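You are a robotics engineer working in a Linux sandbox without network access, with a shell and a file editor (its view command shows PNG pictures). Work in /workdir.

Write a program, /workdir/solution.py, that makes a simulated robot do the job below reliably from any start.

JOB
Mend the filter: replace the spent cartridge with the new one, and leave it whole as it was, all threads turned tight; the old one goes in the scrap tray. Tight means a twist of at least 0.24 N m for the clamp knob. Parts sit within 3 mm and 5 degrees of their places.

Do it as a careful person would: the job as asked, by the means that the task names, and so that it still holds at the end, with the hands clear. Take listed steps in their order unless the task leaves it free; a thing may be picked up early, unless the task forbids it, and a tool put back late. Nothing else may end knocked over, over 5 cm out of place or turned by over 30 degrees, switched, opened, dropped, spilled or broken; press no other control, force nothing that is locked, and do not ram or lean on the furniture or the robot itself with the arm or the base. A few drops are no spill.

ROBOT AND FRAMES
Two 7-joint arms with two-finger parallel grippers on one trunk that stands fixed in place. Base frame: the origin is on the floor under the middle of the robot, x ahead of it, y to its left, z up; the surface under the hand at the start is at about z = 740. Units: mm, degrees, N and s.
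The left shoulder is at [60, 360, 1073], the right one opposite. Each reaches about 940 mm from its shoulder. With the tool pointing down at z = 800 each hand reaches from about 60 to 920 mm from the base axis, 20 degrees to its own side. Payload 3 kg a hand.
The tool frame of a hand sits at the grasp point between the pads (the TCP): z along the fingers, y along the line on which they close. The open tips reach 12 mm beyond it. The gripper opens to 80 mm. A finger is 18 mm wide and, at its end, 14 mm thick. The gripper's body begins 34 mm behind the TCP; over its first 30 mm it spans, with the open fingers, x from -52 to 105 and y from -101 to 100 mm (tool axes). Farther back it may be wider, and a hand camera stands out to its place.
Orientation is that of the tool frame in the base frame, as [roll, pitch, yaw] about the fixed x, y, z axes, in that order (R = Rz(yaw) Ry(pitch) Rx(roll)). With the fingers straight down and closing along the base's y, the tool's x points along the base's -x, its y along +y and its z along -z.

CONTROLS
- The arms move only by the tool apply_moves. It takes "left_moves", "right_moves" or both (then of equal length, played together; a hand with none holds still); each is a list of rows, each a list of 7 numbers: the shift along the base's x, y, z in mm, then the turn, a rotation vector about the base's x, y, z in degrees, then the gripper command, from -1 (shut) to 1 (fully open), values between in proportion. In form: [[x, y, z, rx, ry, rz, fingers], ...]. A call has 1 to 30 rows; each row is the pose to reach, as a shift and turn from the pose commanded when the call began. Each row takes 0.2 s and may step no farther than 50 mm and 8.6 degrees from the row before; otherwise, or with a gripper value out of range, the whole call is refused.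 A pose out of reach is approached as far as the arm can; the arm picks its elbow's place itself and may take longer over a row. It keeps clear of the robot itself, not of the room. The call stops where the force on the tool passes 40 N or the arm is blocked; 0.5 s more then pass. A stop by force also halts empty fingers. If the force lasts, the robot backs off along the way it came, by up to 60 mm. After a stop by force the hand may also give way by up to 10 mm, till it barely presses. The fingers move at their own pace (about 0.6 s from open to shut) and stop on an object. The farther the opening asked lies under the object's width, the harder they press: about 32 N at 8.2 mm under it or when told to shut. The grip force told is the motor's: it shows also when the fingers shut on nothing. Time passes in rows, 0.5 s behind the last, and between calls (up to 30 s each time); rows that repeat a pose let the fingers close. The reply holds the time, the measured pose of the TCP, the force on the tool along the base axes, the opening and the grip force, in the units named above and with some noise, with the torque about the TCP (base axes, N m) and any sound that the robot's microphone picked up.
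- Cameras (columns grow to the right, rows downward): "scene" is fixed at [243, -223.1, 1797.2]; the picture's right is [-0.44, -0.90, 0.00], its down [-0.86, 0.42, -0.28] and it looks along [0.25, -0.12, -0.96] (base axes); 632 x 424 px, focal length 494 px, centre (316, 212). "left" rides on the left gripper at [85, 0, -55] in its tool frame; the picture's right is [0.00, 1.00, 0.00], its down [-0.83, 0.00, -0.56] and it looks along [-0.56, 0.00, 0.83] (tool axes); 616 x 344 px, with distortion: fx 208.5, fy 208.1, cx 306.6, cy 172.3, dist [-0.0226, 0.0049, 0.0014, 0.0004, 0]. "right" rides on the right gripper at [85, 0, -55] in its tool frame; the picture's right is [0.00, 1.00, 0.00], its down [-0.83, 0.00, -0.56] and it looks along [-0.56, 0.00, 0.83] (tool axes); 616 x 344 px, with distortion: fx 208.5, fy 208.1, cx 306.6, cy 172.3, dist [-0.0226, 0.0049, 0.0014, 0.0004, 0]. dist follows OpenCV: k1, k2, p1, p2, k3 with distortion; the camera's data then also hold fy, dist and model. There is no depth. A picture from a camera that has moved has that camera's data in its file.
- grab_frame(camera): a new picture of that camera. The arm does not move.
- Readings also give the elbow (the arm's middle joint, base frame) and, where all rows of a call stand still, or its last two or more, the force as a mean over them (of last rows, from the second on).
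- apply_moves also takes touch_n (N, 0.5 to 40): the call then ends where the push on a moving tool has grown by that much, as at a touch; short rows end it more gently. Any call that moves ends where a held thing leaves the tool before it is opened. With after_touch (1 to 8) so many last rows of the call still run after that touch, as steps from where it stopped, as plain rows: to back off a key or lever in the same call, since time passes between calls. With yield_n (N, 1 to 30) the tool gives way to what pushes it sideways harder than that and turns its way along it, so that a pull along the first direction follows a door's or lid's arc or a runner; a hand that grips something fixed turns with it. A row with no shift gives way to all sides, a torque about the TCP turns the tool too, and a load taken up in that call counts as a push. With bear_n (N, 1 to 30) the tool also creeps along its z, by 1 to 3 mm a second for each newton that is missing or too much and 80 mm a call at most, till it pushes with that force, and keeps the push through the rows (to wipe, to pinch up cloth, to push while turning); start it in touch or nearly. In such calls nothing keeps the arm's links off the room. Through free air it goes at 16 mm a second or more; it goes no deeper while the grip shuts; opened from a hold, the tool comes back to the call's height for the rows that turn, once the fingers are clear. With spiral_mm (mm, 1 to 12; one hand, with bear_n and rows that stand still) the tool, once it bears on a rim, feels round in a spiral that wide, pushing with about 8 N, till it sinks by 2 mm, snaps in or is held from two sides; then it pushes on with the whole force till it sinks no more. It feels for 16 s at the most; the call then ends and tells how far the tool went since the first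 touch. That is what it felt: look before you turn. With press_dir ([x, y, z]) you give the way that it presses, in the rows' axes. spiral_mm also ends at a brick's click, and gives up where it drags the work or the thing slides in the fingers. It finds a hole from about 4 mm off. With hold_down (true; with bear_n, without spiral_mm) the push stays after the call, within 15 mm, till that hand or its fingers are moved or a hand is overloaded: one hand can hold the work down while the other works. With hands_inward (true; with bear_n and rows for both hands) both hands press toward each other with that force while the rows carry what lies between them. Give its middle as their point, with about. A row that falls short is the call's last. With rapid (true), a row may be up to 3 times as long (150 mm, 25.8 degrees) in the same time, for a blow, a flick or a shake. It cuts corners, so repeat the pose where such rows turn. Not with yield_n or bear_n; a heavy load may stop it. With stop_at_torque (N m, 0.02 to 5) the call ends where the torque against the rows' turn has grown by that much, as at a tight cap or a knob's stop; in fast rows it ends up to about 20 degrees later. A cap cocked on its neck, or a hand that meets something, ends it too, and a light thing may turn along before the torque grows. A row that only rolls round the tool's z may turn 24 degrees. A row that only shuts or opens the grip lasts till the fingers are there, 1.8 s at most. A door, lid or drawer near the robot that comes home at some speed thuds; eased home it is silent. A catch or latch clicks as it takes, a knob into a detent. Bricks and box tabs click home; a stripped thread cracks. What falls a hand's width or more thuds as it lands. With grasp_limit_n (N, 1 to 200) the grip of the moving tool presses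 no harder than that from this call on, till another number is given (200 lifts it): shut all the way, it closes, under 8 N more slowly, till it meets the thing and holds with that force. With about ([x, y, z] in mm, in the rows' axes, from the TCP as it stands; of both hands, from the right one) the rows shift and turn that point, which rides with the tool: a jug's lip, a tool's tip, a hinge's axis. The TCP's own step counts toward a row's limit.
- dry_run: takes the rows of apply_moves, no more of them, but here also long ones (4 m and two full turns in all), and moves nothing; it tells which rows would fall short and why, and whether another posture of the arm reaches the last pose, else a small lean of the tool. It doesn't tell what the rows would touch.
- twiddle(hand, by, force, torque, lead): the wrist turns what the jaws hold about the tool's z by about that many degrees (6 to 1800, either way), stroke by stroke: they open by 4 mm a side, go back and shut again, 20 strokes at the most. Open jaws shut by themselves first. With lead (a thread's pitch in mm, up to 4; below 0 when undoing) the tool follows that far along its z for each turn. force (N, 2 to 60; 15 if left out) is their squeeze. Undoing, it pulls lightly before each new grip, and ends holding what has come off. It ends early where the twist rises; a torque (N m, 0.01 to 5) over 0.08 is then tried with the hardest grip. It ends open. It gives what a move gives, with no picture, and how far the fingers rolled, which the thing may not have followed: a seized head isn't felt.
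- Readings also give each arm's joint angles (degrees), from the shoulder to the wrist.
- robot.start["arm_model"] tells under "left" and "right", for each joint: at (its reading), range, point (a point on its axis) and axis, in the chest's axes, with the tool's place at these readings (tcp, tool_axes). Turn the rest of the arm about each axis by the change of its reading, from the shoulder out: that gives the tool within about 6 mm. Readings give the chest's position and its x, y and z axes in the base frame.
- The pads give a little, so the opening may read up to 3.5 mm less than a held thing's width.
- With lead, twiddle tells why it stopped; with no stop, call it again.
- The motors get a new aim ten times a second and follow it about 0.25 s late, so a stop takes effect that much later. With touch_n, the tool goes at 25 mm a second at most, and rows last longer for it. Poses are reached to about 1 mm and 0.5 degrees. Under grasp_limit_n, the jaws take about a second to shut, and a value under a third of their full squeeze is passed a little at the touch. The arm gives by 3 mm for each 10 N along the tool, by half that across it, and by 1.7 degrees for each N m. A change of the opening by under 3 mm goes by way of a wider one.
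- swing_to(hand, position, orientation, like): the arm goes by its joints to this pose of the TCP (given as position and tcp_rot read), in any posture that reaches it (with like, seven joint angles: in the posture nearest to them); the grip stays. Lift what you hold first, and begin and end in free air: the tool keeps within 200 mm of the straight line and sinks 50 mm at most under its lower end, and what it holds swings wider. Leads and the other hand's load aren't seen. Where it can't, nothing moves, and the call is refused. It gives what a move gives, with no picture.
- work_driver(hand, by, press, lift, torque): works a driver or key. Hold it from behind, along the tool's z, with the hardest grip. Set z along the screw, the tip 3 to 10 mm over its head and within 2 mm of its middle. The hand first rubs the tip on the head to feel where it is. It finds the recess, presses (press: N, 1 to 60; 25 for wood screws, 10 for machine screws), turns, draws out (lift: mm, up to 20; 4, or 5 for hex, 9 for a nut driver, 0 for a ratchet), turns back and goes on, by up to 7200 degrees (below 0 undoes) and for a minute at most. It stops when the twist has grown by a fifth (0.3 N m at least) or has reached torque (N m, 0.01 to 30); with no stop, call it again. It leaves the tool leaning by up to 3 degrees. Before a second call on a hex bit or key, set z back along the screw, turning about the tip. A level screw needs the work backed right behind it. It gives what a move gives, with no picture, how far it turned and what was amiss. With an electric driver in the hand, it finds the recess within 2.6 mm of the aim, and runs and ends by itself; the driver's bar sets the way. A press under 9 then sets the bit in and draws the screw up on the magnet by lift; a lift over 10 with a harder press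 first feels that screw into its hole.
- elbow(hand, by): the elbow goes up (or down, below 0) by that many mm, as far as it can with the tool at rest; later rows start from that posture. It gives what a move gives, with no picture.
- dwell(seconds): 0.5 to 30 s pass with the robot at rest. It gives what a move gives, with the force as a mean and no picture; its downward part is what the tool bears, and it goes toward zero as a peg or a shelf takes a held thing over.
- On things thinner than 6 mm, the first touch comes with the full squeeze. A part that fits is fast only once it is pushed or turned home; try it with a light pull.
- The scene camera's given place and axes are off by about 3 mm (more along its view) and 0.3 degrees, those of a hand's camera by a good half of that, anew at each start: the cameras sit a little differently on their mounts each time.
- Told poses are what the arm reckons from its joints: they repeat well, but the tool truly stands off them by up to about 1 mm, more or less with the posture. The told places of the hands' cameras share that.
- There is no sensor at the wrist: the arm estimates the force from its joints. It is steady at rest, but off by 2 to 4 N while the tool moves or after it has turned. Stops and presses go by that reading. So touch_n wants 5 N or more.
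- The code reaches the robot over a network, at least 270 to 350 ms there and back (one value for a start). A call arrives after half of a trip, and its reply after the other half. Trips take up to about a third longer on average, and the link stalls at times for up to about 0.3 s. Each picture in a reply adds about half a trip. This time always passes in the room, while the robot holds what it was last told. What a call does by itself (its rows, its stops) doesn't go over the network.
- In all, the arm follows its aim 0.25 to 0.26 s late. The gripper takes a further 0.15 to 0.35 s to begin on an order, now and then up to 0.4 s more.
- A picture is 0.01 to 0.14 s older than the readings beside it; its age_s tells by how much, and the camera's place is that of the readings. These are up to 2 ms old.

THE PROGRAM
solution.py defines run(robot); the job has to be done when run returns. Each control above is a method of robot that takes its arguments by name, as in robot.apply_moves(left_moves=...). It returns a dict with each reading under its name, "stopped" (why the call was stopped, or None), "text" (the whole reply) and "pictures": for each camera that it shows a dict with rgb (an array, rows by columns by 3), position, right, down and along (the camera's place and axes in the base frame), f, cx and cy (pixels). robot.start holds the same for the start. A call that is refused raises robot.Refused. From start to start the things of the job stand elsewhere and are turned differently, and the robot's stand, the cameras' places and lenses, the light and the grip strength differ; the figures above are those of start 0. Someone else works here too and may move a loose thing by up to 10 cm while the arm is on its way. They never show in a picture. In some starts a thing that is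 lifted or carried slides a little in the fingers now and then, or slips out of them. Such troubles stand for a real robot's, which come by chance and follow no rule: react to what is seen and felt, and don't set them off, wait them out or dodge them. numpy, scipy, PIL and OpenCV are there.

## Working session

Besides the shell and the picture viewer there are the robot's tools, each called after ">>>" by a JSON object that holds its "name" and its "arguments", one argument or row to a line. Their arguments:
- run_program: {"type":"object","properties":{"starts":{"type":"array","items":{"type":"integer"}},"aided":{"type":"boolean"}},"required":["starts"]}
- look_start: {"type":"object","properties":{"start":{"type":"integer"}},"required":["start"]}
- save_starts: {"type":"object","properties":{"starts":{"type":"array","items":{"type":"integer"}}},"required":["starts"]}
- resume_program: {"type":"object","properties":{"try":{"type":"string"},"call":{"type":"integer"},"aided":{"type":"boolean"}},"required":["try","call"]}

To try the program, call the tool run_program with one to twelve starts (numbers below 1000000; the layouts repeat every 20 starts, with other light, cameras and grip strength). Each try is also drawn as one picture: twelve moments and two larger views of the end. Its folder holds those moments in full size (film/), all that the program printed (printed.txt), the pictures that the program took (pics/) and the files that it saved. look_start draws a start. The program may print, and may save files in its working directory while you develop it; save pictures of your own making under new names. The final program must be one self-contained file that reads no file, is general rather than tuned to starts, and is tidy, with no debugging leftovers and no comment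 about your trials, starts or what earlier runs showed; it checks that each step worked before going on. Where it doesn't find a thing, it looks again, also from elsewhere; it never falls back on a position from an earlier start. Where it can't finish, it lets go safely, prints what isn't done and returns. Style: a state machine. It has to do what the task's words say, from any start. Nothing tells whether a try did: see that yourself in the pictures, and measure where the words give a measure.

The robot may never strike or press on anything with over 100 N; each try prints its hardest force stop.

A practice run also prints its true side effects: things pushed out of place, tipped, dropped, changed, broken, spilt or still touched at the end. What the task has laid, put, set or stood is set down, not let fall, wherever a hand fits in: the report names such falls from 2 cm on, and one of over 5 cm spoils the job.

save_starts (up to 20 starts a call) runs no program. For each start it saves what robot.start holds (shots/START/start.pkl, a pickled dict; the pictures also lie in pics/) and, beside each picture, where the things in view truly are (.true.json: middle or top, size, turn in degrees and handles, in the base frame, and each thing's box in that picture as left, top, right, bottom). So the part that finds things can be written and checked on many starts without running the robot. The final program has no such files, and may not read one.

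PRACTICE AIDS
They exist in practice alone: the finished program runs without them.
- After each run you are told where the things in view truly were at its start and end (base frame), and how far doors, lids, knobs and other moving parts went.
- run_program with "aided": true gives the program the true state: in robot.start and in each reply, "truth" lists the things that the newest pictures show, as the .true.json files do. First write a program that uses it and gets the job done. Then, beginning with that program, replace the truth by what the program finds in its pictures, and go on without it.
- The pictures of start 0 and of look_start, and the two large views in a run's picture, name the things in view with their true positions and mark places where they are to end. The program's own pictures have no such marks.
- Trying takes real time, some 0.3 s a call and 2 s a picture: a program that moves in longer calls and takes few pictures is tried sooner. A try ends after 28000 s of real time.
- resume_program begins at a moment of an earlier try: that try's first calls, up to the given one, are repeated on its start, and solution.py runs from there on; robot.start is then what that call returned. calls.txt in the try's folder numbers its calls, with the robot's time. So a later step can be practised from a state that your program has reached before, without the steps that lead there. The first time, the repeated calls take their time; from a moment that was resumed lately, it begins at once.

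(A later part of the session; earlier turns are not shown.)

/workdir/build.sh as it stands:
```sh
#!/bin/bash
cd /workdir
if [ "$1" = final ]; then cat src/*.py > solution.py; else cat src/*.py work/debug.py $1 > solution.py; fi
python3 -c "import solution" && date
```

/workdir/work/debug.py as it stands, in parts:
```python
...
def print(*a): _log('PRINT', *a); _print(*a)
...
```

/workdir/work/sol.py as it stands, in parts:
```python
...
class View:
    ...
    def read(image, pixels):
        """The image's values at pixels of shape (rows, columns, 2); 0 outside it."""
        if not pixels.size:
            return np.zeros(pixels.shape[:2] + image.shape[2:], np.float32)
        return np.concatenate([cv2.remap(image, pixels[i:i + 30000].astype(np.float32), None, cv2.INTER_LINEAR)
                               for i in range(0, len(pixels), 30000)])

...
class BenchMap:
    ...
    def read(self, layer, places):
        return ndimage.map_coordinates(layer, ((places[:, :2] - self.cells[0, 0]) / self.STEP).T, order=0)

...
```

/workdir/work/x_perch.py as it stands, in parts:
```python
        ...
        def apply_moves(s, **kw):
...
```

>>> {"name": "resume_program", "arguments": {
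  "try": "037_start100",
  "call": 292,
  "aided": true
}}

```text
start 100: the program ran to its end; ended at 668 s after 29 calls; force stops 0; side effects: filter knob is still touched; picture: runs/038_start100/film.png
truly, at the start (base frame, mm): new cartridge middle [441.0, -262.0, 790.0], turned 59.0 degrees; filter housing middle [540.0, -335.0, 837.0], turned -90.0 degrees; clamp knob middle [540.0, -335.0, 916.0], turned -90.0 degrees; scrap tray top [484.0, -460.0, 744.0], turned 63.0 degrees; scrap tray middle [484.0, -460.0, 757.0], turned -117.0 degrees; ball washer middle [415.0, -36.0, 745.0], turned 90.0 degrees; ball washer middle [415.0, 22.0, 745.0], turned 90.0 degrees; ball washer middle [415.0, 80.0, 745.0], turned 90.0 degrees; seal ring middle [480.0, -36.0, 744.0], turned 90.0 degrees; seal ring middle [480.0, 22.0, 744.0], turned 90.0 degrees; seal ring middle [480.0, 80.0, 744.0], turned 90.0 degrees
truly, at the end (base frame, mm): new cartridge middle [540.0, -335.0, 828.0], turned 59.0 degrees; filter housing middle [540.0, -336.0, 837.0], turned -91.0 degrees; clamp knob middle [540.0, -335.0, 916.0], turned 177.0 degrees; spent cartridge middle [483.0, -462.0, 794.0], turned -86.0 degrees; scrap tray top [484.0, -460.0, 744.0], turned 63.0 degrees; scrap tray middle [484.0, -460.0, 757.0], turned -117.0 degrees; water filter leaflet middle [773.0, -481.0, 873.0], turned -95.0 degrees; brass collar middle [545.0, -36.0, 746.0], turned 90.0 degrees; tap bonnet middle [610.0, -36.0, 755.0], turned 90.0 degrees; seal ring middle [480.0, -36.0, 744.0], turned 90.0 degrees; ball washer middle [415.0, -36.0, 745.0], turned 90.0 degrees; brass collar middle [545.0, 22.0, 746.0], turned 90.0 degrees; tap bonnet middle [610.0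, 22.0, 755.0], turned 90.0 degrees; seal ring middle [480.0, 22.0, 744.0], turned 90.0 degrees; drip grille middle [702.0, -3.0, 751.0], turned -90.0 degrees; ball washer middle [415.0, 22.0, 745.0], turned 90.0 degrees
before [([540.0, -335.0, 916.0], -180.0)]
gripped [1.04, -0.39, 0.48] [-179.9, -0.1, -179.9] [([540.0, -335.0, 916.0], -180.0)]
twist -0.04 179.8 [([540.0, -335.0, 916.0], -180.0)]
twist 0.29 179.1 [([540.0, -335.0, 916.0], 180.0)]
twist 0.22 178.5 [([540.0, -335.0, 916.0], 180.0)]
twist 0.13 178.0 [([540.0, -335.0, 916.0], 179.0)]
twist 0.44 177.4 [([540.0, -335.0, 916.0], 179.0)]
twist 0.44 176.4 [([540.0, -335.0, 916.0], 179.0)]
twist 0.09 176.0 [([540.0, -335.0, 916.0], 178.0)]
twist 0.40 175.1 [([540.0, -335.0, 916.0], 178.0)]
twist 0.08 174.6 [([540.0, -335.0, 916.0], 178.0)]
twist 0.25 173.7 [([540.0, -335.0, 916.0], 177.0)]
twist 0.25 173.2 [([540.0, -335.0, 916.0], 177.0)]
twist 0.50 172.4 [([540.0, -335.0, 916.0], 177.0)]
```

View /workdir/work/mont.png

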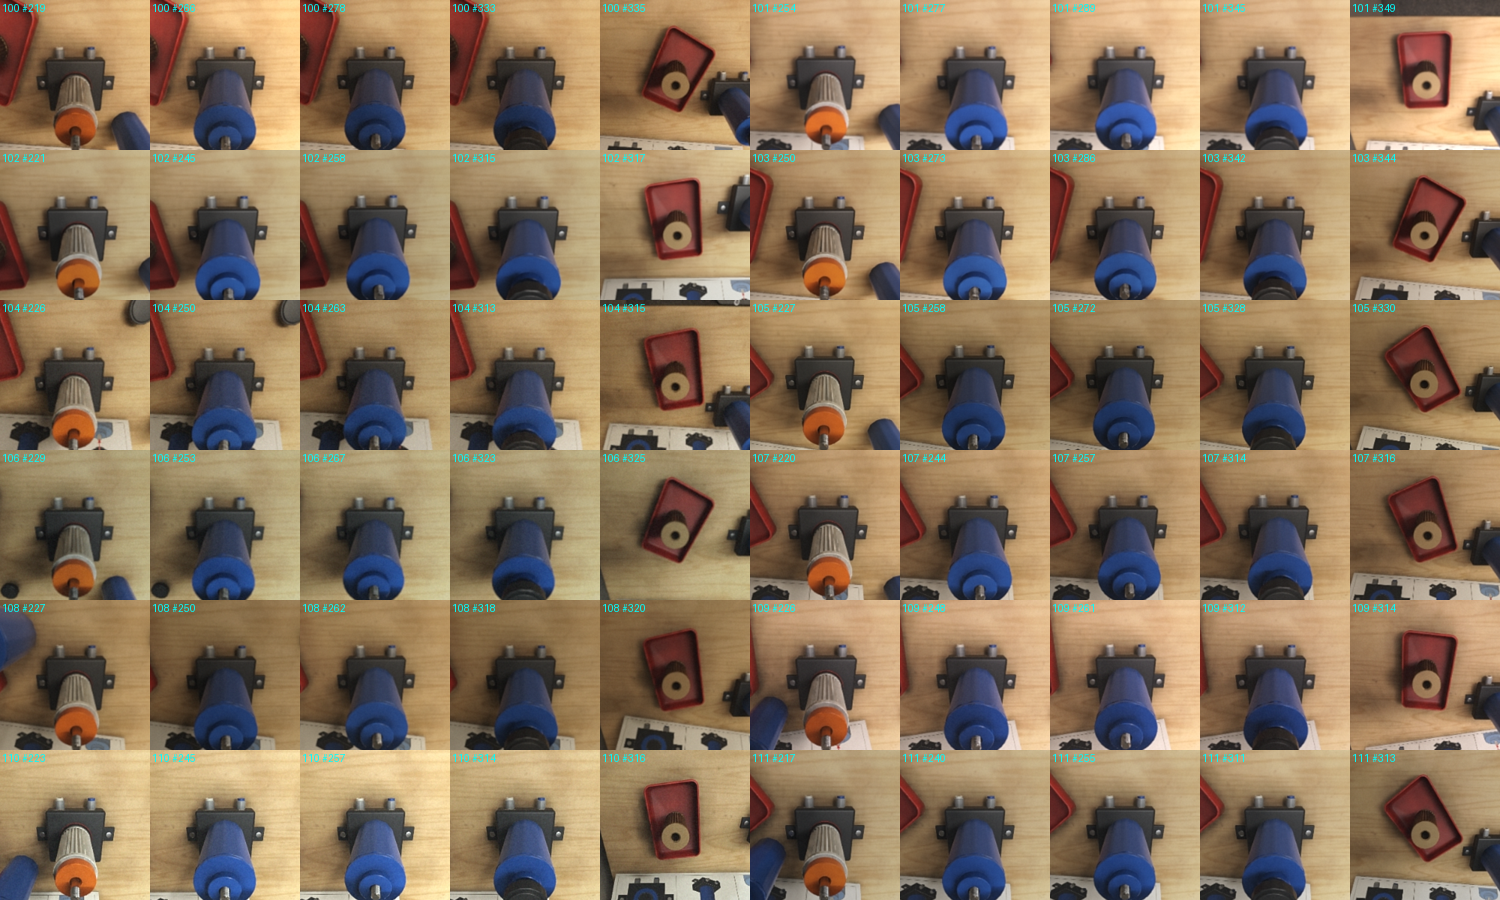

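```bash
cd /workdir && cat > solution.py <<'E'
import numpy as np
def run(robot):
    def knob(): return [(t['centre'],t.get('yaw')%360) for t in robot.grab_frame(camera='right').get('truth',[]) if t['name']=='clamp knob'][0]
    def torque(n=20):
        v=[robot.dwell(seconds=0.5)['right_wrist_torque'][2] for _ in range(n)]; return np.mean(v),np.std(v)/np.sqrt(n)
    c=np.array(knob()[0],float); print('as left',knob())
    p=np.array(robot.start['right_position']); d=c+[0,0,5]-p
    robot.apply_moves(right_moves=[[d[0]*s/8,d[1]*s/8,0,0,0,0,0.3] for s in range(1,9)])
    robot.apply_moves(right_moves=[[0,0,d[2]*s/12,0,0,0,0.3] for s in range(1,13)])
    robot.apply_moves(right_moves=[[0,0,0,0,0,-5*s,0.3] for s in (1,2)]); print('open, after a clockwise roll %.2f +- %.2f'%torque())
    robot.apply_moves(right_moves=[[0,0,0,0,0,0,-1]]*8,grasp_limit_n=200)
    robot.apply_moves(right_moves=[[0,0,0.02*s,0,0,6*s,-1] for s in range(1,26)]); print('undone to',knob())
    for k in range(14):
        r=robot.apply_moves(right_moves=[[0,0,-0.01*s,0,0,-3*s,-1] for s in range(1,6)])
        print('twist %.2f +- %.2f'%torque(),'hand',r['right_tcp_rot'][2],'knob',knob()[1])
E
```

```text
(no output)
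```

>>> {"name": "resume_program", "arguments": {
  "try": "037_start100",
  "call": 292,
  "aided": true
}}

```text
start 100: the program ran to its end; ended at 1094 s after 336 calls; force stops 0; side effects: filter knob is still touched; picture: runs/039_start100/film.png
truly, at the start (base frame, mm): new cartridge middle [441.0, -262.0, 790.0], turned 59.0 degrees; filter housing middle [540.0, -335.0, 837.0], turned -90.0 degrees; clamp knob middle [540.0, -335.0, 916.0], turned -90.0 degrees; scrap tray top [484.0, -460.0, 744.0], turned 63.0 degrees; scrap tray middle [484.0, -460.0, 757.0], turned -117.0 degrees; ball washer middle [415.0, -36.0, 745.0], turned 90.0 degrees; ball washer middle [415.0, 22.0, 745.0], turned 90.0 degrees; ball washer middle [415.0, 80.0, 745.0], turned 90.0 degrees; seal ring middle [480.0, -36.0, 744.0], turned 90.0 degrees; seal ring middle [480.0, 22.0, 744.0], turned 90.0 degrees; seal ring middle [480.0, 80.0, 744.0], turned 90.0 degrees
truly, at the end (base frame, mm): filter housing middle [540.0, -336.0, 837.0], turned -91.0 degrees; clamp knob middle [540.0, -335.0, 916.0], turned 179.0 degrees; spent cartridge middle [483.0, -462.0, 794.0], turned -86.0 degrees; scrap tray top [484.0, -460.0, 744.0], turned 63.0 degrees; scrap tray middle [484.0, -460.0, 757.0], turned -117.0 degrees; water filter leaflet middle [773.0, -481.0, 873.0], turned -95.0 degrees; brass collar middle [545.0, -36.0, 746.0], turned 90.0 degrees; tap bonnet middle [610.0, -36.0, 755.0], turned 90.0 degrees; seal ring middle [480.0, -36.0, 744.0], turned 90.0 degrees; ball washer middle [415.0, -36.0, 745.0], turned 90.0 degrees; brass collar middle [545.0, 22.0, 746.0], turned 90.0 degrees; tap bonnet middle [610.0, 22.0, 755.0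], turned 90.0 degrees; seal ring middle [480.0, 22.0, 744.0], turned 90.0 degrees; drip grille middle [702.0, -3.0, 751.0], turned -90.0 degrees; ball washer middle [415.0, 22.0, 745.0], turned 90.0 degrees; blue badge middle [460.0, 545.0, 785.0], turned -90.0 degrees
as left ([540.0, -335.0, 916.0], 180.0)
open, after a clockwise roll 0.32 +- 0.00
undone to ([540.0, -335.0, 916.0], 320.0)
twist 0.69 +- 0.00 hand -54.8 knob 305.0
twist 0.63 +- 0.00 hand -69.5 knob 290.0
twist 0.63 +- 0.00 hand -84.5 knob 275.0
twist 0.66 +- 0.00 hand -99.7 knob 260.0
twist 0.60 +- 0.00 hand -114.5 knob 245.0
twist 0.53 +- 0.00 hand -129.9 knob 230.0
twist 0.44 +- 0.00 hand -144.9 knob 215.0
twist 0.40 +- 0.02 hand -159.7 knob 200.0
twist 0.52 +- 0.04 hand -173.9 knob 186.0
twist 0.47 +- 0.03 hand 171.2 knob 177.0
twist 0.21 +- 0.03 hand 155.6 knob 178.0
twist 0.33 +- 0.03 hand 141.3 knob 177.0
twist 0.29 +- 0.02 hand 125.9 knob 177.0
twist -0.19 +- 0.02 hand 110.4 knob 179.0
```

```bash
cd /workdir && ls runs | head -24 | tr '\n' ' '; grep -il "torque" runs/00*/printed.txt | head; for d in runs/02[2-7]* runs/036*; do python3 - $d <<'E'
import sys,json,re
d=sys.argv[1]; T=json.load(open(d+'/truths.json')); L=open(d+'/log.txt').read()
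if 'PRINT done' in L:
    y=[t['yaw']%360 for x in T for t in x if t['name']=='clamp knob'][-1]
    g=max(float(m) for m in re.findall(r'gap 3[345]\.\d (\d+\.\d) q',L)[-30:])
    print(d[5:],int(y),'grip',g,re.findall(r' twist (\S+)',L),end=' | ')
E
done
cat > solution.py <<'E'
import numpy as np
def run(robot):
    def knob(): return [(t['centre'],t.get('yaw')%360) for t in robot.grab_frame(camera='right').get('truth',[]) if t['name']=='clamp knob'][0]
    def torque(n):
        R=[robot.dwell(seconds=0.5) for _ in range(n)]; v=[r['right_wrist_torque'][2] for r in R]
        return '%.2f +- %.2f (%.2f..%.2f) hand %.1f grip %.1f'%(np.mean(v),np.std(v)/np.sqrt(n),min(v),max(v),R[-1]['right_tcp_rot'][2],R[-1]['right_gripper_force'])
    def roll(a,g,n=None): n=n or int(abs(a)//3+1); return robot.apply_moves(right_moves=[[0,0,0,0,0,a*s/n,g] for s in range(1,n+1)])
    def grip(g): return robot.apply_moves(right_moves=[[0,0,0,0,0,0,g]]*6,grasp_limit_n=200)
    c=np.array(knob()[0],float); print('as left',knob())
    p=np.array(robot.start['right_position']); d=c+[0,0,5]-p
    robot.apply_moves(right_moves=[[d[0]*s/8,d[1]*s/8,0,0,0,0,0.3] for s in range(1,9)])
    robot.apply_moves(right_moves=[[0,0,d[2]*s/12,0,0,0,0.3] for s in range(1,13)])
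    grip(-1); roll(60,-1); print('undone to',knob()); grip(0.3)
    for k in range(14): roll(-6,0.3); print('open',torque(2))
    roll(84,0.3); grip(-1)
    for k in range(14): roll(-6,-1); print('held',torque(3 if k<4 else 16),'knob',knob()[1])
E
```

```text
002_start0 003_start0 004_start0 005_start0 006_start1 006_start2 007_start3 008_start3 009_start4 010_start2 010_start3 010_start5 010_start6 010_start7 010_start8 011_start10 011_start11 011_start12 011_start13 011_start14 011_start15 011_start16 011_start9 012_start2 runs/003_start0/printed.txt
runs/005_start0/printed.txt
runs/007_start3/printed.txt
runs/008_start3/printed.txt
022_start46 151 grip 39.4 ['at', '420.0', 'at', '0.0'] | 022_start47 153 grip 37.4 ['at', '164.0', 'at', '1.0'] | 022_start48 226 grip 37.6 ['at', '163.0', 'at', '1.0'] | 022_start49 186 grip 38.3 ['at', '163.0', 'at', '1.0'] | 022_start50 149 grip 43.4 ['at', '441.0', 'at', '2.0'] | 022_start51 153 grip 34.4 ['at', '479.0', 'at', '1.0'] | 022_start52 151 grip 36.3 ['at', '163.0', 'at', '1.0'] | 022_start53 147 grip 36.7 ['at', '420.0', 'at', '11.0'] | 022_start54 188 grip 41.4 ['at', '441.0', 'at', '21.0'] | 022_start56 162 grip 31.6 ['at', '410.0', 'at', '1.0'] | 022_start57 148 grip 40.5 ['at', '452.0', 'at', '1.0'] | 023_start55 191 grip 32.6 ['at', '184.0', 'at', '1.0'] | 023_start58 214 grip 37.6 ['at', '420.0', 'at', '1.0'] | 023_start59 187 grip 37.6 ['at', '154.0', 'at', '17.0'] | 023_start60 182 grip 39.5 ['at', '203.0', 'at', '165.0', 'at', '63.0'] | 023_start61 152 grip 41.7 ['at', '164.0', 'at', '1.0'] | 023_start62 148 grip 40.5 ['at', '164.0', 'at', '11.0'] | 023_start63 149 grip 40.6 ['at', '164.0', 'at', '11.0'] | 023_start64 161 grip 40.2 ['at', '447.0', 'at', '52.0'] | 023_start65 169 grip 43.4 ['at', '164.0', 'at', '2.0']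 | 023_start66 149 grip 32.8 ['at', '163.0', 'at', '2.0'] | 023_start67 148 grip 41.5 ['at', '164.0', 'at', '11.0'] | 023_start68 144 grip 40.2 ['at', '171.0', 'at', '2.0'] | 025_start46 148 grip 39.5 ['at', '164.0', 'at', '1.0'] | 025_start51 149 grip 34.5 ['at', '420.0', 'at', '1.0'] | 026_start54 185 grip 41.3 ['at', '163.0', 'at', '21.0'] | 026_start57 147 grip 40.5 ['at', '479.0', 'at', '1.0'] | 026_start59 187 grip 37.7 ['at', '154.0', 'at', '17.0'] | 027_start10078 174 grip 40.4 ['at', '164.0', 'at', '1.0'] | 027_start1069 186 grip 32.4 ['at', '427.0', 'at', '1.0'] | 027_start11079 183 grip 38.4 ['at', '434.0', 'at', '21.0'] | 027_start12080 188 grip 39.6 ['at', '164.0', 'at', '17.0'] | 027_start3071 156 grip 33.8 ['at', '114.0'] | 027_start4072 148 grip 36.5 ['at', '447.0', 'at', '1.0'] | 027_start5073 150 grip 31.5 ['at', '420.0', 'at', '1.0'] | 027_start6074 179 grip 32.2 ['at', '420.0', 'at', '1.0'] | 027_start7075 187 grip 40.3 ['at', '420.0', 'at', '1.0'] | 027_start8076 164 grip 42.3 ['at', '163.0', 'at', '51.0'] | 036_start13087 150 grip 42.3 ['at', '442.0', 'at', '2.0'] | 036_start14088 150 grip 38.4 ['at', '164.0', 'at', '11.0'] | 036_start15093 223 grip 38.7 ['at', '164.0', 'at', '1.0'] | 036_start16095 189 grip 40.3 ['at', '163.0', 'at', '1.0'] | 036_start17097 110 grip 33.5 ['at', '420.0', 'at', '1.0'] | 036_start18098 176 grip 39.4 ['at', '164.0', 'at', '1.0'] | 036_start19094 202 grip 44.3 ['at', '164.0', 'at', '2.0'] | 036_start20091 155 grip 43.5 ['at', '141.0', 'at', '22.0'] | 036_start2070 150 grip 42.6 ['at', '163.0', 'at', '2.0'] | 036_start9077 150 grip 42.3 ['at', '163.0', 'at', '11.0'] | 
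```

>>> {"name": "resume_program", "arguments": {
  "try": "037_start100",
  "call": 292,
  "aided": true
}}

```text
start 100: the program ran to its end; ended at 982 s after 252 calls; force stops 0; side effects: filter knob is still touched; picture: runs/040_start100/film.png
truly, at the start (base frame, mm): new cartridge middle [441.0, -262.0, 790.0], turned 59.0 degrees; filter housing middle [540.0, -335.0, 837.0], turned -90.0 degrees; clamp knob middle [540.0, -335.0, 916.0], turned -90.0 degrees; scrap tray top [484.0, -460.0, 744.0], turned 63.0 degrees; scrap tray middle [484.0, -460.0, 757.0], turned -117.0 degrees; ball washer middle [415.0, -36.0, 745.0], turned 90.0 degrees; ball washer middle [415.0, 22.0, 745.0], turned 90.0 degrees; ball washer middle [415.0, 80.0, 745.0], turned 90.0 degrees; seal ring middle [480.0, -36.0, 744.0], turned 90.0 degrees; seal ring middle [480.0, 22.0, 744.0], turned 90.0 degrees; seal ring middle [480.0, 80.0, 744.0], turned 90.0 degrees
truly, at the end (base frame, mm): filter housing middle [540.0, -336.0, 837.0], turned -91.0 degrees; clamp knob middle [540.0, -335.0, 916.0], turned 175.0 degrees; spent cartridge middle [483.0, -462.0, 794.0], turned -86.0 degrees; scrap tray top [484.0, -460.0, 744.0], turned 63.0 degrees; scrap tray middle [484.0, -460.0, 757.0], turned -117.0 degrees; water filter leaflet middle [773.0, -481.0, 873.0], turned -95.0 degrees; brass collar middle [545.0, -36.0, 746.0], turned 90.0 degrees; tap bonnet middle [610.0, -36.0, 755.0], turned 90.0 degrees; seal ring middle [480.0, -36.0, 744.0], turned 90.0 degrees; ball washer middle [415.0, -36.0, 745.0], turned 90.0 degrees; brass collar middle [545.0, 22.0, 746.0], turned 90.0 degrees; tap bonnet middle [610.0, 22.0, 755.0],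 turned 90.0 degrees; seal ring middle [480.0, 22.0, 744.0], turned 90.0 degrees; drip grille middle [702.0, -3.0, 751.0], turned -90.0 degrees; ball washer middle [415.0, 22.0, 745.0], turned 90.0 degrees; blue badge middle [460.0, 545.0, 785.0], turned -90.0 degrees
as left ([540.0, -335.0, 916.0], 180.0)
undone to ([540.0, -335.0, 916.0], 239.0)
open 0.47 +- 0.01 (0.46..0.49) hand -125.7 grip 0.0
open 0.51 +- 0.00 (0.50..0.51) hand -132.0 grip 0.1
open 0.44 +- 0.00 (0.44..0.44) hand -137.8 grip 0.0
open 0.47 +- 0.00 (0.47..0.47) hand -144.0 grip 0.2
open 0.42 +- 0.01 (0.41..0.43) hand -149.9 grip 0.1
open 0.40 +- 0.00 (0.40..0.40) hand -155.9 grip 0.0
open 0.34 +- 0.01 (0.33..0.35) hand -161.9 grip 0.1
open 0.23 +- 0.00 (0.23..0.24) hand -167.9 grip 0.0
open 0.24 +- 0.00 (0.24..0.24) hand -174.0 grip 0.1
open 0.27 +- 0.01 (0.26..0.28) hand -179.9 grip 0.2
open 0.34 +- 0.00 (0.34..0.35) hand 174.1 grip 0.1
open 0.26 +- 0.00 (0.25..0.26) hand 168.0 grip 0.0
open 0.17 +- 0.00 (0.17..0.18) hand 162.1 grip 0.1
open 0.16 +- 0.01 (0.14..0.18) hand 156.1 grip 0.0
held 0.59 +- 0.00 (0.58..0.59) hand -126.0 grip 32.0 knob 234.0
held 0.52 +- 0.01 (0.51..0.53) hand -132.0 grip 32.9 knob 228.0
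held 0.52 +- 0.00 (0.51..0.52) hand -137.9 grip 32.6 knob 222.0
held 0.52 +- 0.00 (0.52..0.53) hand -143.7 grip 32.0 knob 216.0
held 0.45 +- 0.00 (0.41..0.48) hand -150.1 grip 32.7 knob 210.0
held 0.49 +- 0.02 (0.32..0.60) hand -156.0 grip 31.9 knob 204.0
held 0.34 +- 0.04 (0.12..0.60) hand -161.9 grip 32.0 knob 198.0
held 0.53 +- 0.04 (0.23..0.81) hand -167.9 grip 31.8 knob 192.0
held 0.48 +- 0.05 (0.12..0.78) hand -173.8 grip 31.9 knob 187.0
held 0.51 +- 0.05 (0.11..0.87) hand -179.5 grip 32.5 knob 182.0
held 0.54 +- 0.04 (0.29..0.79) hand 174.5 grip 32.0 knob 176.0
held 0.43 +- 0.03 (0.20..0.59) hand 168.5 grip 32.4 knob 175.0
held 0.46 +- 0.04 (0.14..0.68) hand 162.3 grip 32.4 knob 175.0
held 0.23 +- 0.03 (0.02..0.46) hand 156.1 grip 31.9 knob 175.0
```

```bash
cd /workdir && for r in 003_start0 005_start0 007_start3 008_start3; do echo "=== $r"; grep -i -E "twiddle|twist|torque" runs/$r/printed.txt | grep -v "wrist_torque" | cut -c1-330 | head -14; done; sed -n 1,60p runs/005_start0/solution.py | cut -c1-200 | tail -32
```

```text
=== 003_start0
=== 005_start0
tw t 625.3 p [540.2, -334.3, 920.3] r [180.0, -0.7, 168.0] F [-0.6, -0.3, 0.3] T [-0.03, 0.04, 0.03] gap 53.9 0.0 q [1.6, 2.8, 1.4, 140.1, 0.2, 37.8, 14.8] stop the twist at the wrist rose to the torque asked for ['fingers rolled: 313.0', 'strokes: 4', 'stopped: the twist at the wrist rose to the torque asked for'] []
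=== 007_start3
do 0.15 45.0 yaw -26.3 knob (-98.0, 916.0) Tz 0.02 33.8 [ 440.2 -135.2  920.9] [ 2.1 -1.  -0.5] stopped in row 18 (right hand): the torque grew by the amount asked; t []
do 0.24 50.4 yaw -13.9 knob (-86.0, 916.0) Tz 0.05 33.8 [ 440.2 -135.2  921. ] [ 1.3 -1.9 -0.2] stopped in row 12 (right hand): the torque grew by the amount asked; t []
do 0.3 55.9 yaw -18.5 knob (-91.0, 916.0) Tz 0.26 33.8 [ 440.2 -135.2  920.9] [ 0.2  1.4 -0.3] stopped in row 14 (right hand): the torque grew by the amount asked; t []
do 0.4 65.3 yaw -45.0 knob (-116.0, 916.0) Tz -0.16 33.8 [ 440.2 -135.2  920.7] [-1.1 -1.5 -2. ] stopped in row 27 (right hand): the torque grew by the amount asked; t []
do 0.5 75.7 yaw -44.3 knob (-115.0, 916.0) Tz -0.17 33.8 [ 440.3 -135.3  920.7] [-0.9  0.8  1. ] stopped in row 28 (right hand): the torque grew by the amount asked; t []
do 0.6 86.3 yaw -48.8 knob (-119.0, 916.0) Tz 0.09 33.9 [ 440.3 -135.3  920.3] [ 0.   2.3 -0.5] stopped in row 30 (right hand): the torque grew by the amount asked; t []
twiddle 0.24 126.9 yaw -6.9 knob (-111.0, 916.0) Tz -0.14 52.4 [ 440.6 -135.2  918.9] [-1.6  0.2  0.2] the twist at the wrist rose to the torque asked for ['fingers rolled: 31.0', 'strokes: 2']
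twiddle 0.4 144.8 yaw 24.2 knob (-118.0, 916.0) Tz -0.27 52.1 [ 440.6 -135.2  918.7] [-0.3  1.5 -0.5] the twist at the wrist rose to the torque asked for ['fingers rolled: 41.0', 'strokes: 2']
twiddle 0.6 162.9 yaw 21.9 knob (-123.0, 916.0) Tz -0.2 51.9 [ 441.  -135.2  918.5] [-0.4  0.8 -0.4] the twist at the wrist rose to the torque asked for ['the right forearm leant on something, up to 12 N', 'stops so far: 1', 'fingers rolled: 1.0', 'strokes: 2']
=== 008_start3
stopped: the twist at the wrist rose to the torque asked for
        print(tag, 't', l['time'], 'p', l[k+'_position'], 'r', l[k+'_tcp_rot'], 'F', l[k+'_force'], 'T', l[k+'_wrist_torque'], 'gap', l[k+'_finger_gap'], l[k+'_gripper_force'], 'q', l[k+'_joint angles
    def rows(s, rows, **kw):
        s.last = s.r.apply_moves(**{s.side + '_moves': [[float(x) for x in r] for r in rows]}, **kw)
        return s.last
    def go(s, p=None, R=None, g=None, step=40., turn=8., hold=0, **kw):
        if g is not None: s.g = g
        p = s.p if p is None else np.asarray(p, float)
        R = s.R if R is None else R
        while True:
            d = p - s.p
            w = Rot.from_matrix(R @ s.R.T).as_rotvec(degrees=True)
            n = int(max(1, np.ceil(np.linalg.norm(d) / step), np.ceil(np.linalg.norm(w) / turn)))
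            m = min(n, 30 - hold)
            rows = [list(d * (i + 1) / n) + list(w * (i + 1) / n) + [s.g] for i in range(m)]
            rows += [rows[-1]] * hold
            s.rows(rows, **kw)
            if m == n or s.last['stopped']: return s.last
    def rel(s, d, w=(0,0,0), step=40., turn=8., hold=0, g=None, **kw):
        if g is not None: s.g = g
        d = np.asarray(d, float); w = np.asarray(w, float)
        n = int(max(1, np.ceil(np.linalg.norm(d) / step), np.ceil(np.linalg.norm(w) / turn)))
        rows = [list(d * (i + 1) / n) + list(w * (i + 1) / n) + [s.g] for i in range(n)]
        rows += [rows[-1]] * hold
        return s.rows(rows, **kw)
    def grip(s, g, n=1, **kw):
        s.g = g
        return s.rows([[0] * 6 + [g]] * n, **kw)
    def call(s, name, **kw):
        s.last = getattr(s.r, name)(**kw); return s.last

def truth(rep, name):
    for t in rep.get('truth', []):
```

```bash
cd /workdir && cat > solution.py <<'E'
import numpy as np
def run(robot):
    def knob(): return [(t['centre'],t.get('yaw')%360) for t in robot.grab_frame(camera='right').get('truth',[]) if t['name']=='clamp knob'][0]
    def roll(a,g,n=None): n=n or int(abs(a)//8+1); return robot.apply_moves(right_moves=[[0,0,0,0,0,a*s/n,g] for s in range(1,n+1)])
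    def grip(g): return robot.apply_moves(right_moves=[[0,0,0,0,0,0,g]]*6,grasp_limit_n=200)
    c=np.array(knob()[0],float); print('as left',knob())
    p=np.array(robot.start['right_position']); d=c+[0,0,5]-p
    robot.apply_moves(right_moves=[[d[0]*s/8,d[1]*s/8,0,0,0,0,0.3] for s in range(1,9)])
    robot.apply_moves(right_moves=[[0,0,d[2]*s/12,0,0,0,0.3] for s in range(1,13)])
    grip(-1); roll(80,-1); print('undone to',knob()); r=grip(0.3)
    for T in (0.1,0.17,0.24,0.3,0.4,0.5,0.6,0.7,0.85,1.0,1.3):
        d=c+[0,0,5]-np.array(r['right_position']); robot.apply_moves(right_moves=[[*map(float,d),0,0,0,0.3]])
        roll(r['right_joint angles'][6]+60,0.3)
        r=robot.twiddle(hand='right',by=200,force=30,torque=T,lead=1.25)
        print(T,'knob',knob()[1],[t for t in r['text'].split('\n') if not t.startswith(('left','right','chest','time'))])
E
```

```text
(no output)
```

>>> {"name": "resume_program", "arguments": {
  "try": "037_start100",
  "call": 292,
  "aided": true
}}

```text
start 100: the program ran to its end; ended at 863 s after 52 calls; force stops 2, the hardest at 40 N; side effects: none; picture: runs/041_start100/film.png
truly, at the start (base frame, mm): new cartridge middle [441.0, -262.0, 790.0], turned 59.0 degrees; filter housing middle [540.0, -335.0, 837.0], turned -90.0 degrees; clamp knob middle [540.0, -335.0, 916.0], turned -90.0 degrees; scrap tray top [484.0, -460.0, 744.0], turned 63.0 degrees; scrap tray middle [484.0, -460.0, 757.0], turned -117.0 degrees; ball washer middle [415.0, -36.0, 745.0], turned 90.0 degrees; ball washer middle [415.0, 22.0, 745.0], turned 90.0 degrees; ball washer middle [415.0, 80.0, 745.0], turned 90.0 degrees; seal ring middle [480.0, -36.0, 744.0], turned 90.0 degrees; seal ring middle [480.0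, 22.0, 744.0], turned 90.0 degrees; seal ring middle [480.0, 80.0, 744.0], turned 90.0 degrees
truly, at the end (base frame, mm): filter housing middle [540.0, -336.0, 837.0], turned -91.0 degrees; clamp knob middle [540.0, -335.0, 916.0], turned 168.0 degrees; spent cartridge middle [483.0, -462.0, 794.0], turned -86.0 degrees; scrap tray top [484.0, -460.0, 744.0], turned 63.0 degrees; scrap tray middle [484.0, -460.0, 757.0], turned -117.0 degrees; water filter leaflet middle [773.0, -481.0, 873.0], turned -95.0 degrees; brass collar middle [545.0, -36.0, 746.0], turned 90.0 degrees; tap bonnet middle [610.0, -36.0, 755.0], turned 90.0 degrees; seal ring middle [480.0, -36.0, 744.0], turned 90.0 degrees; ball washer middle [415.0, -36.0, 745.0], turned 90.0 degrees; brass collar middle [545.0, 22.0, 746.0], turned 90.0 degrees; tap bonnet middle [610.0, 22.0, 755.0], turned 90.0 degrees; seal ring middle [480.0, 22.0, 744.0], turned 90.0 degrees; drip grille middle [702.0, -3.0, 751.0], turned -90.0 degrees; ball washer middle [415.0, 22.0, 745.0], turned 90.0 degrees; blue badge middle [460.0, 545.0, 785.0], turned -90.0 degrees
as left ([540.0, -335.0, 916.0], 180.0)
undone to ([540.0, -335.0, 916.0], 260.0)
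0.1 knob 215.0 ['fingers rolled: 42.0', 'strokes: 2', 'stopped: the twist at the wrist rose to the torque asked for']
0.17 knob 201.0 ['fingers rolled: 2.0', 'strokes: 2', 'stopped: the twist at the wrist rose to the torque asked for']
0.24 knob 197.0 ['fingers rolled: 1.0', 'strokes: 2', 'stopped: the twist at the wrist rose to the torque asked for']
0.3 knob 194.0 ['fingers rolled: 1.0', 'strokes: 2', 'stopped: the twist at the wrist rose to the torque asked for']
0.4 knob 188.0 ['fingers rolled: 1.0', 'strokes: 2', 'stopped: the twist at the wrist rose to the torque asked for']
0.5 knob 186.0 ['fingers rolled: 21.0', 'strokes: 2', 'stopped: the twist at the wrist rose to the torque asked for']
0.6 knob 180.0 ['fingers rolled: 22.0', 'strokes: 2', 'stopped: the twist at the wrist rose to the torque asked for']
0.7 knob 177.0 ['stops so far: 1, the hardest at 40 N', 'stopped: the force on the tool passed its limit at 40 N (the readings are from after the stop); the commanded pose is now the measured one', 'fingers rolled: 153.0', 'strokes: 3']
0.85 knob 173.0 ['stops so far: 2, the hardest at 40 N', 'stopped: the force on the tool passed its limit at 40 N (the readings are from after the stop); the commanded pose is now the measured one', 'fingers rolled: 162.0', 'strokes: 3']
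1.0 knob 171.0 ['stops so far: 2, the hardest at 40 N', 'fingers rolled: 200.0', 'strokes: 3']
1.3 knob 168.0 ['stops so far: 2, the hardest at 40 N', 'fingers rolled: 200.0', 'strokes: 4']
```

```bash
cd /workdir && ./build.sh final && cmp solution.py work/final_v1.py && echo same
```

```text
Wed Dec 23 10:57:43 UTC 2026
same
```

>>> {"name": "run_program", "arguments": {
  "starts": [112,113,114,115,116,117,118,119,120,121,122,123]
}}

```text
start 112: the program ran to its end; ended at 579 s after 282 calls; force stops 0; side effects: none; picture: runs/042_start112/film.png
truly, at the start (base frame, mm): new cartridge middle [507.0, 3.0, 790.0], turned -139.0 degrees; filter housing middle [540.0, -135.0, 837.0], turned -90.0 degrees; clamp knob middle [540.0, -135.0, 916.0], turned -90.0 degrees; scrap tray top [486.0, -328.0, 744.0], turned 57.0 degrees; beer tap leaflet middle [889.0, 220.0, 873.0], turned -90.0 degrees; tap bonnet middle [610.0, 164.0, 755.0], turned 90.0 degrees; tap bonnet middle [610.0, 222.0, 755.0], turned 90.0 degrees; drip grille middle [702.0, 197.0, 751.0], turned -90.0 degrees; scrap tray middle [486.0, -328.0, 757.0], turned -123.0 degrees; brass collar middle [545.0, 164.0, 746.0], turned 90.0 degrees; tap bonnet middle [610.0, 280.0, 755.0], turned 90.0 degrees; brass collar middle [545.0, 222.0, 746.0], turned 90.0 degrees
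truly, at the end (base frame, mm): filter housing middle [540.0, -136.0, 837.0], turned -104.0 degrees; clamp knob middle [540.0, -135.0, 916.0], turned 150.0 degrees; spent cartridge middle [483.0, -326.0, 794.0], turned -90.0 degrees; scrap tray middle [486.0, -328.0, 757.0], turned -123.0 degrees; water filter leaflet middle [789.0, -282.0, 873.0], turned -89.0 degrees
the housing caught on its way down
done

start 113: the program ran to its end; ended at 608 s after 275 calls; force stops 0; side effects: none; picture: runs/042_start113/film.png
truly, at the start (base frame, mm): new cartridge middle [584.0, 24.0, 790.0], turned -28.0 degrees; filter housing middle [540.0, -135.0, 837.0], turned -90.0 degrees; clamp knob middle [540.0, -135.0, 916.0], turned -90.0 degrees; scrap tray top [506.0, -308.0, 744.0], turned 92.0 degrees
truly, at the end (base frame, mm): new cartridge middle [540.0, -135.0, 828.0], turned -28.0 degrees; filter housing middle [540.0, -135.0, 837.0], turned -90.0 degrees; clamp knob middle [540.0, -135.0, 916.0], turned 150.0 degrees; spent cartridge middle [500.0, -310.0, 794.0], turned -90.0 degrees; scrap tray top [506.0, -308.0, 744.0], turned 92.0 degrees; scrap tray middle [506.0, -308.0, 757.0], turned -88.0 degrees; water filter leaflet middle [761.0, -277.0, 873.0], turned -92.0 degrees
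done

start 114: the program ran to its end; ended at 571 s after 267 calls; force stops 0; side effects: none; picture: runs/042_start114/film.png
truly, at the start (base frame, mm): new cartridge middle [513.0, -121.0, 790.0], turned -13.0 degrees; filter housing middle [590.0, -335.0, 837.0], turned -90.0 degrees; clamp knob middle [590.0, -335.0, 916.0], turned -90.0 degrees; scrap tray top [608.0, -535.0, 744.0], turned 66.0 degrees; ball washer middle [465.0, -36.0, 745.0], turned 90.0 degrees; ball washer middle [465.0, 22.0, 745.0], turned 90.0 degrees
truly, at the end (base frame, mm): new cartridge middle [590.0, -335.0, 828.0], turned -13.0 degrees; filter housing middle [590.0, -335.0, 837.0], turned -93.0 degrees; clamp knob middle [590.0, -335.0, 916.0], turned -177.0 degrees; spent cartridge middle [604.0, -536.0, 794.0], turned -90.0 degrees; scrap tray top [608.0, -535.0, 744.0], turned 66.0 degrees; scrap tray middle [608.0, -535.0, 757.0], turned -114.0 degrees; water filter leaflet middle [847.0, -490.0, 873.0], turned -90.0 degrees
done

start 115: the program ran to its end; ended at 455 s after 222 calls; force stops 0; side effects: none; picture: runs/042_start115/film.png
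truly, at the start (base frame, mm): new cartridge middle [530.0, -187.0, 790.0], turned 169.0 degrees; filter housing middle [590.0, -385.0, 837.0], turned -90.0 degrees; clamp knob middle [590.0, -385.0, 916.0], turned -90.0 degrees; scrap tray top [561.0, -584.0, 744.0], turned 56.0 degrees; ball washer middle [465.0, -28.0, 745.0], turned 90.0 degrees; ball washer middle [465.0, -86.0, 745.0], turned 90.0 degrees; ball washer middle [465.0, 30.0, 745.0], turned 90.0 degrees
truly, at the end (base frame, mm): new cartridge middle [590.0, -385.0, 828.0], turned 168.0 degrees; pressure disc middle [470.0, -456.0, 746.0], turned -97.0 degrees; filter housing middle [647.0, -504.0, 807.0], turned -105.0 degrees; clamp knob middle [663.0, -217.0, 751.0], turned -114.0 degrees; spent cartridge middle [561.0, -585.0, 794.0], turned -90.0 degrees; scrap tray top [561.0, -584.0, 744.0], turned 56.0 degrees; scrap tray middle [561.0, -584.0, 757.0], turned -124.0 degrees; water filter leaflet middle [797.0, -525.0, 873.0], turned -94.0 degrees
the pressure disc is not where it was
the pressure disc is not where it was
the pressure disc is not where it was
the pressure disc is not where it was
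the pressure disc is not where it was
cannot go on: the pressure disc is not where it was
not done: pressure disc to the rod; housing to the rod; clamp knob to the rod

start 116: the program ran to its end; ended at 647 s after 288 calls; force stops 0; side effects: none; picture: runs/042_start116/film.png
truly, at the start (base frame, mm): new cartridge middle [428.0, -46.0, 790.0], turned -91.0 degrees; filter housing middle [490.0, -185.0, 837.0], turned -90.0 degrees; clamp knob middle [490.0, -185.0, 916.0], turned -90.0 degrees; scrap tray top [371.0, -177.0, 744.0], turned -4.0 degrees; water filter leaflet middle [684.0, -285.0, 873.0], turned -81.0 degrees; beer tap leaflet middle [839.0, 170.0, 873.0], turned -90.0 degrees; tap bonnet middle [560.0, 114.0, 755.0], turned 90.0 degrees; tap bonnet middle [560.0, 172.0, 755.0], turned 90.0 degrees; drip grille middle [652.0, 147.0, 751.0], turned -90.0 degrees; tap bonnet middle [560.0, 230.0, 755.0], turned 90.0 degrees
truly, at the end (base frame, mm): filter housing middle [490.0, -185.0, 837.0], turned -90.0 degrees; clamp knob middle [490.0, -185.0, 916.0], turned 163.0 degrees; spent cartridge middle [371.0, -180.0, 794.0], turned -90.0 degrees; scrap tray middle [371.0, -177.0, 757.0], turned 176.0 degrees; water filter leaflet middle [684.0, -285.0, 873.0], turned -81.0 degrees
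the clamp knob is not where it was
done

start 117: the program ran to its end; ended at 592 s after 281 calls; force stops 0; side effects: none; picture: runs/042_start117/film.png
truly, at the start (base frame, mm): new cartridge middle [363.0, -29.0, 790.0], turned -54.0 degrees; filter housing middle [440.0, -135.0, 837.0], turned -90.0 degrees; clamp knob middle [440.0, -135.0, 916.0], turned -90.0 degrees; scrap tray top [355.0, -325.0, 744.0], turned 62.0 degrees; scrap tray middle [355.0, -325.0, 757.0], turned -118.0 degrees
truly, at the end (base frame, mm): filter housing middle [440.0, -135.0, 837.0], turned -90.0 degrees; clamp knob middle [440.0, -135.0, 916.0], turned 148.0 degrees; spent cartridge middle [354.0, -323.0, 794.0], turned -90.0 degrees; scrap tray middle [355.0, -325.0, 757.0], turned -118.0 degrees
done

start 118: the program ran to its end; ended at 573 s after 266 calls; force stops 0; side effects: none; picture: runs/042_start118/film.png
truly, at the start (base frame, mm): new cartridge middle [659.0, -150.0, 790.0], turned 50.0 degrees; filter housing middle [590.0, -285.0, 837.0], turned -90.0 degrees; clamp knob middle [590.0, -285.0, 916.0], turned -90.0 degrees; scrap tray top [530.0, -440.0, 744.0], turned 90.0 degrees; ball washer middle [465.0, 14.0, 745.0], turned 90.0 degrees; seal ring middle [530.0, 14.0, 744.0], turned 90.0 degrees; ball washer middle [465.0, 72.0, 745.0], turned 90.0 degrees; seal ring middle [530.0, 72.0, 744.0], turned 90.0 degrees; brass collar middle [595.0, 14.0, 746.0], turned 90.0 degrees; brass collar middle [595.0, 72.0, 746.0], turned 90.0 degrees; ball washer middle [465.0, 130.0, 745.0], turned 90.0 degrees; seal ring middle [530.0, 130.0, 744.0], turned 90.0 degrees; tap bonnet middle [660.0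, 14.0, 755.0], turned 90.0 degrees; tap bonnet middle [660.0, 72.0, 755.0], turned 90.0 degrees; brass collar middle [595.0, 130.0, 746.0], turned 90.0 degrees; scrap tray middle [530.0, -440.0, 757.0], turned -90.0 degrees
truly, at the end (base frame, mm): new cartridge middle [590.0, -285.0, 828.0], turned 49.0 degrees; filter housing middle [590.0, -285.0, 837.0], turned -90.0 degrees; clamp knob middle [590.0, -285.0, 916.0], turned 173.0 degrees; spent cartridge middle [529.0, -442.0, 794.0], turned -90.0 degrees; scrap tray top [530.0, -440.0, 744.0], turned 90.0 degrees; scrap tray middle [530.0, -440.0, 757.0], turned -90.0 degrees; water filter leaflet middle [805.0, -435.0, 873.0], turned -88.0 degrees
done

start 119: the program ran to its end; ended at 595 s after 281 calls; force stops 0; side effects: none; picture: runs/042_start119/film.png
truly, at the start (base frame, mm): new cartridge middle [520.0, -115.0, 790.0], turned -132.0 degrees; filter housing middle [540.0, -335.0, 837.0], turned -90.0 degrees; clamp knob middle [540.0, -335.0, 916.0], turned -90.0 degrees; scrap tray top [505.0, -543.0, 744.0], turned 80.0 degrees; ball washer middle [415.0, -36.0, 745.0], turned 90.0 degrees; ball washer middle [415.0, 22.0, 745.0], turned 90.0 degrees; ball washer middle [415.0, 80.0, 745.0], turned 90.0 degrees
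truly, at the end (base frame, mm): new cartridge middle [539.0, -335.0, 828.0], turned -132.0 degrees; filter housing middle [540.0, -335.0, 837.0], turned -86.0 degrees; clamp knob middle [540.0, -335.0, 916.0], turned 177.0 degrees; spent cartridge middle [501.0, -550.0, 794.0], turned -86.0 degrees; scrap tray top [505.0, -543.0, 744.0], turned 80.0 degrees; scrap tray middle [505.0, -543.0, 757.0], turned -100.0 degrees; water filter leaflet middle [795.0, -478.0, 873.0], turned -99.0 degrees; blue badge middle [460.0, 545.0, 785.0], turned -90.0 degrees
done

start 120: the program ran to its end; ended at 634 s after 282 calls; force stops 0; side effects: none; picture: runs/042_start120/film.png
truly, at the start (base frame, mm): new cartridge middle [441.0, -262.0, 790.0], turned 59.0 degrees; filter housing middle [540.0, -335.0, 837.0], turned -90.0 degrees; clamp knob middle [540.0, -335.0, 916.0], turned -90.0 degrees; scrap tray top [484.0, -460.0, 744.0], turned 63.0 degrees; tap bonnet middle [610.0, -36.0, 755.0], turned 90.0 degrees; tap bonnet middle [610.0, 22.0, 755.0], turned 90.0 degrees; brass collar middle [545.0, -36.0, 746.0], turned 90.0 degrees; brass collar middle [545.0, 22.0, 746.0], turned 90.0 degrees; tap bonnet middle [610.0, 80.0, 755.0], turned 90.0 degrees; seal ring middle [480.0, -36.0, 744.0], turned 90.0 degrees; seal ring middle [480.0, 22.0, 744.0], turned 90.0 degrees; brass collar middle [545.0, 80.0, 746.0], turned 90.0 degrees; seal ring middle [480.0, 80.0, 744.0], turned 90.0 degrees; ball washer middle [415.0, -36.0, 745.0], turned 90.0 degrees; ball washer middle [415.0, 22.0, 745.0], turned 90.0 degrees; ball washer middle [415.0, 80.0, 745.0], turned 90.0 degrees
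truly, at the end (base frame, mm): new cartridge middle [541.0, -335.0, 828.0], turned 58.0 degrees; filter housing middle [540.0, -334.0, 837.0], turned -86.0 degrees; clamp knob middle [540.0, -335.0, 916.0], turned 160.0 degrees; spent cartridge middle [481.0, -463.0, 794.0], turned -90.0 degrees; scrap tray top [484.0, -460.0, 744.0], turned 63.0 degrees; scrap tray middle [484.0, -460.0, 757.0], turned -117.0 degrees; water filter leaflet middle [773.0, -481.0, 873.0], turned -95.0 degrees
the clamp knob is not where it was
done

start 121: the program ran to its end; ended at 557 s after 271 calls; force stops 0; side effects: none; picture: runs/042_start121/film.png
truly, at the start (base frame, mm): new cartridge middle [461.0, -19.0, 790.0], turned -26.0 degrees; filter housing middle [540.0, -135.0, 837.0], turned -90.0 degrees; clamp knob middle [540.0, -135.0, 916.0], turned -90.0 degrees; scrap tray top [440.0, -306.0, 744.0], turned 92.0 degrees; tap bonnet middle [610.0, 164.0, 755.0], turned 90.0 degrees; brass collar middle [545.0, 164.0, 746.0], turned 90.0 degrees; seal ring middle [480.0, 164.0, 744.0], turned 90.0 degrees; tap bonnet middle [610.0, 222.0, 755.0], turned 90.0 degrees; brass collar middle [545.0, 222.0, 746.0], turned 90.0 degrees; ball washer middle [415.0, 164.0, 745.0], turned 90.0 degrees; seal ring middle [480.0, 222.0, 744.0], turned 90.0 degrees; scrap tray middle [440.0, -306.0, 757.0], turned -88.0 degrees; drip grille middle [702.0, 197.0, 751.0], turned -90.0 degrees; ball washer middle [415.0, 222.0, 745.0], turned 90.0 degrees; tap bonnet middle [610.0, 280.0, 755.0], turned 90.0 degrees
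truly, at the end (base frame, mm): new cartridge middle [540.0, -135.0, 828.0], turned -25.0 degrees; filter housing middle [540.0, -134.0, 837.0], turned -90.0 degrees; clamp knob middle [540.0, -135.0, 916.0], turned 158.0 degrees; spent cartridge middle [442.0, -308.0, 794.0], turned -90.0 degrees; scrap tray top [440.0, -306.0, 744.0], turned 92.0 degrees; scrap tray middle [440.0, -306.0, 757.0], turned -88.0 degrees; water filter leaflet middle [741.0, -269.0, 873.0], turned -94.0 degrees
done

start 122: the program ran to its end; ended at 608 s after 280 calls; force stops 0; side effects: none; picture: runs/042_start122/film.png
truly, at the start (base frame, mm): new cartridge middle [652.0, -98.0, 790.0], turned -76.0 degrees; filter housing middle [540.0, -135.0, 837.0], turned -90.0 degrees; clamp knob middle [540.0, -135.0, 916.0], turned -90.0 degrees; scrap tray top [566.0, -287.0, 744.0], turned 97.0 degrees; tap bonnet middle [610.0, 164.0, 755.0], turned 90.0 degrees; tap bonnet middle [610.0, 222.0, 755.0], turned 90.0 degrees; scrap tray middle [566.0, -287.0, 757.0], turned -83.0 degrees; drip grille middle [702.0, 197.0, 751.0], turned -90.0 degrees; brass collar middle [545.0, 164.0, 746.0], turned 90.0 degrees; beer tap leaflet middle [889.0, 220.0, 873.0], turned -90.0 degrees; tap bonnet middle [610.0, 280.0, 755.0], turned 90.0 degrees; brass collar middle [545.0, 222.0, 746.0], turned 90.0 degrees; seal ring middle [480.0, 164.0, 744.0], turned 90.0 degrees; brass collar middle [545.0, 280.0, 746.0], turned 90.0 degrees; seal ring middle [480.0, 222.0, 744.0], turned 90.0 degrees; water filter leaflet middle [809.0, -270.0, 873.0], turned -89.0 degrees
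truly, at the end (base frame, mm): new cartridge middle [541.0, -135.0, 828.0], turned -45.0 degrees; filter housing middle [540.0, -134.0, 837.0], turned -89.0 degrees; clamp knob middle [540.0, -135.0, 916.0], turned 151.0 degrees; spent cartridge middle [566.0, -290.0, 794.0], turned -90.0 degrees; scrap tray top [566.0, -287.0, 744.0], turned 97.0 degrees; scrap tray middle [566.0, -287.0, 757.0], turned -83.0 degrees; water filter leaflet middle [809.0, -270.0, 873.0], turned -89.0 degrees
the pressure disc is not where it was
done

start 123: the program ran to its end; ended at 578 s after 277 calls; force stops 0; side effects: none; picture: runs/042_start123/film.png
truly, at the start (base frame, mm): new cartridge middle [319.0, -29.0, 790.0], turned -95.0 degrees; filter housing middle [440.0, -135.0, 837.0], turned -90.0 degrees; clamp knob middle [440.0, -135.0, 916.0], turned -90.0 degrees; scrap tray top [405.0, -283.0, 744.0], turned 64.0 degrees; water filter leaflet middle [671.0, -263.0, 873.0], turned -97.0 degrees; scrap tray middle [405.0, -283.0, 757.0], turned -116.0 degrees
truly, at the end (base frame, mm): new cartridge middle [440.0, -135.0, 828.0], turned -95.0 degrees; filter housing middle [440.0, -135.0, 837.0], turned -90.0 degrees; clamp knob middle [440.0, -135.0, 916.0], turned 152.0 degrees; spent cartridge middle [405.0, -285.0, 794.0], turned -90.0 degrees; scrap tray top [405.0, -283.0, 744.0], turned 64.0 degrees; scrap tray middle [405.0, -283.0, 757.0], turned -116.0 degrees; water filter leaflet middle [671.0, -263.0, 873.0], turned -97.0 degrees
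the place for the spent cartridge is no longer free
done
```

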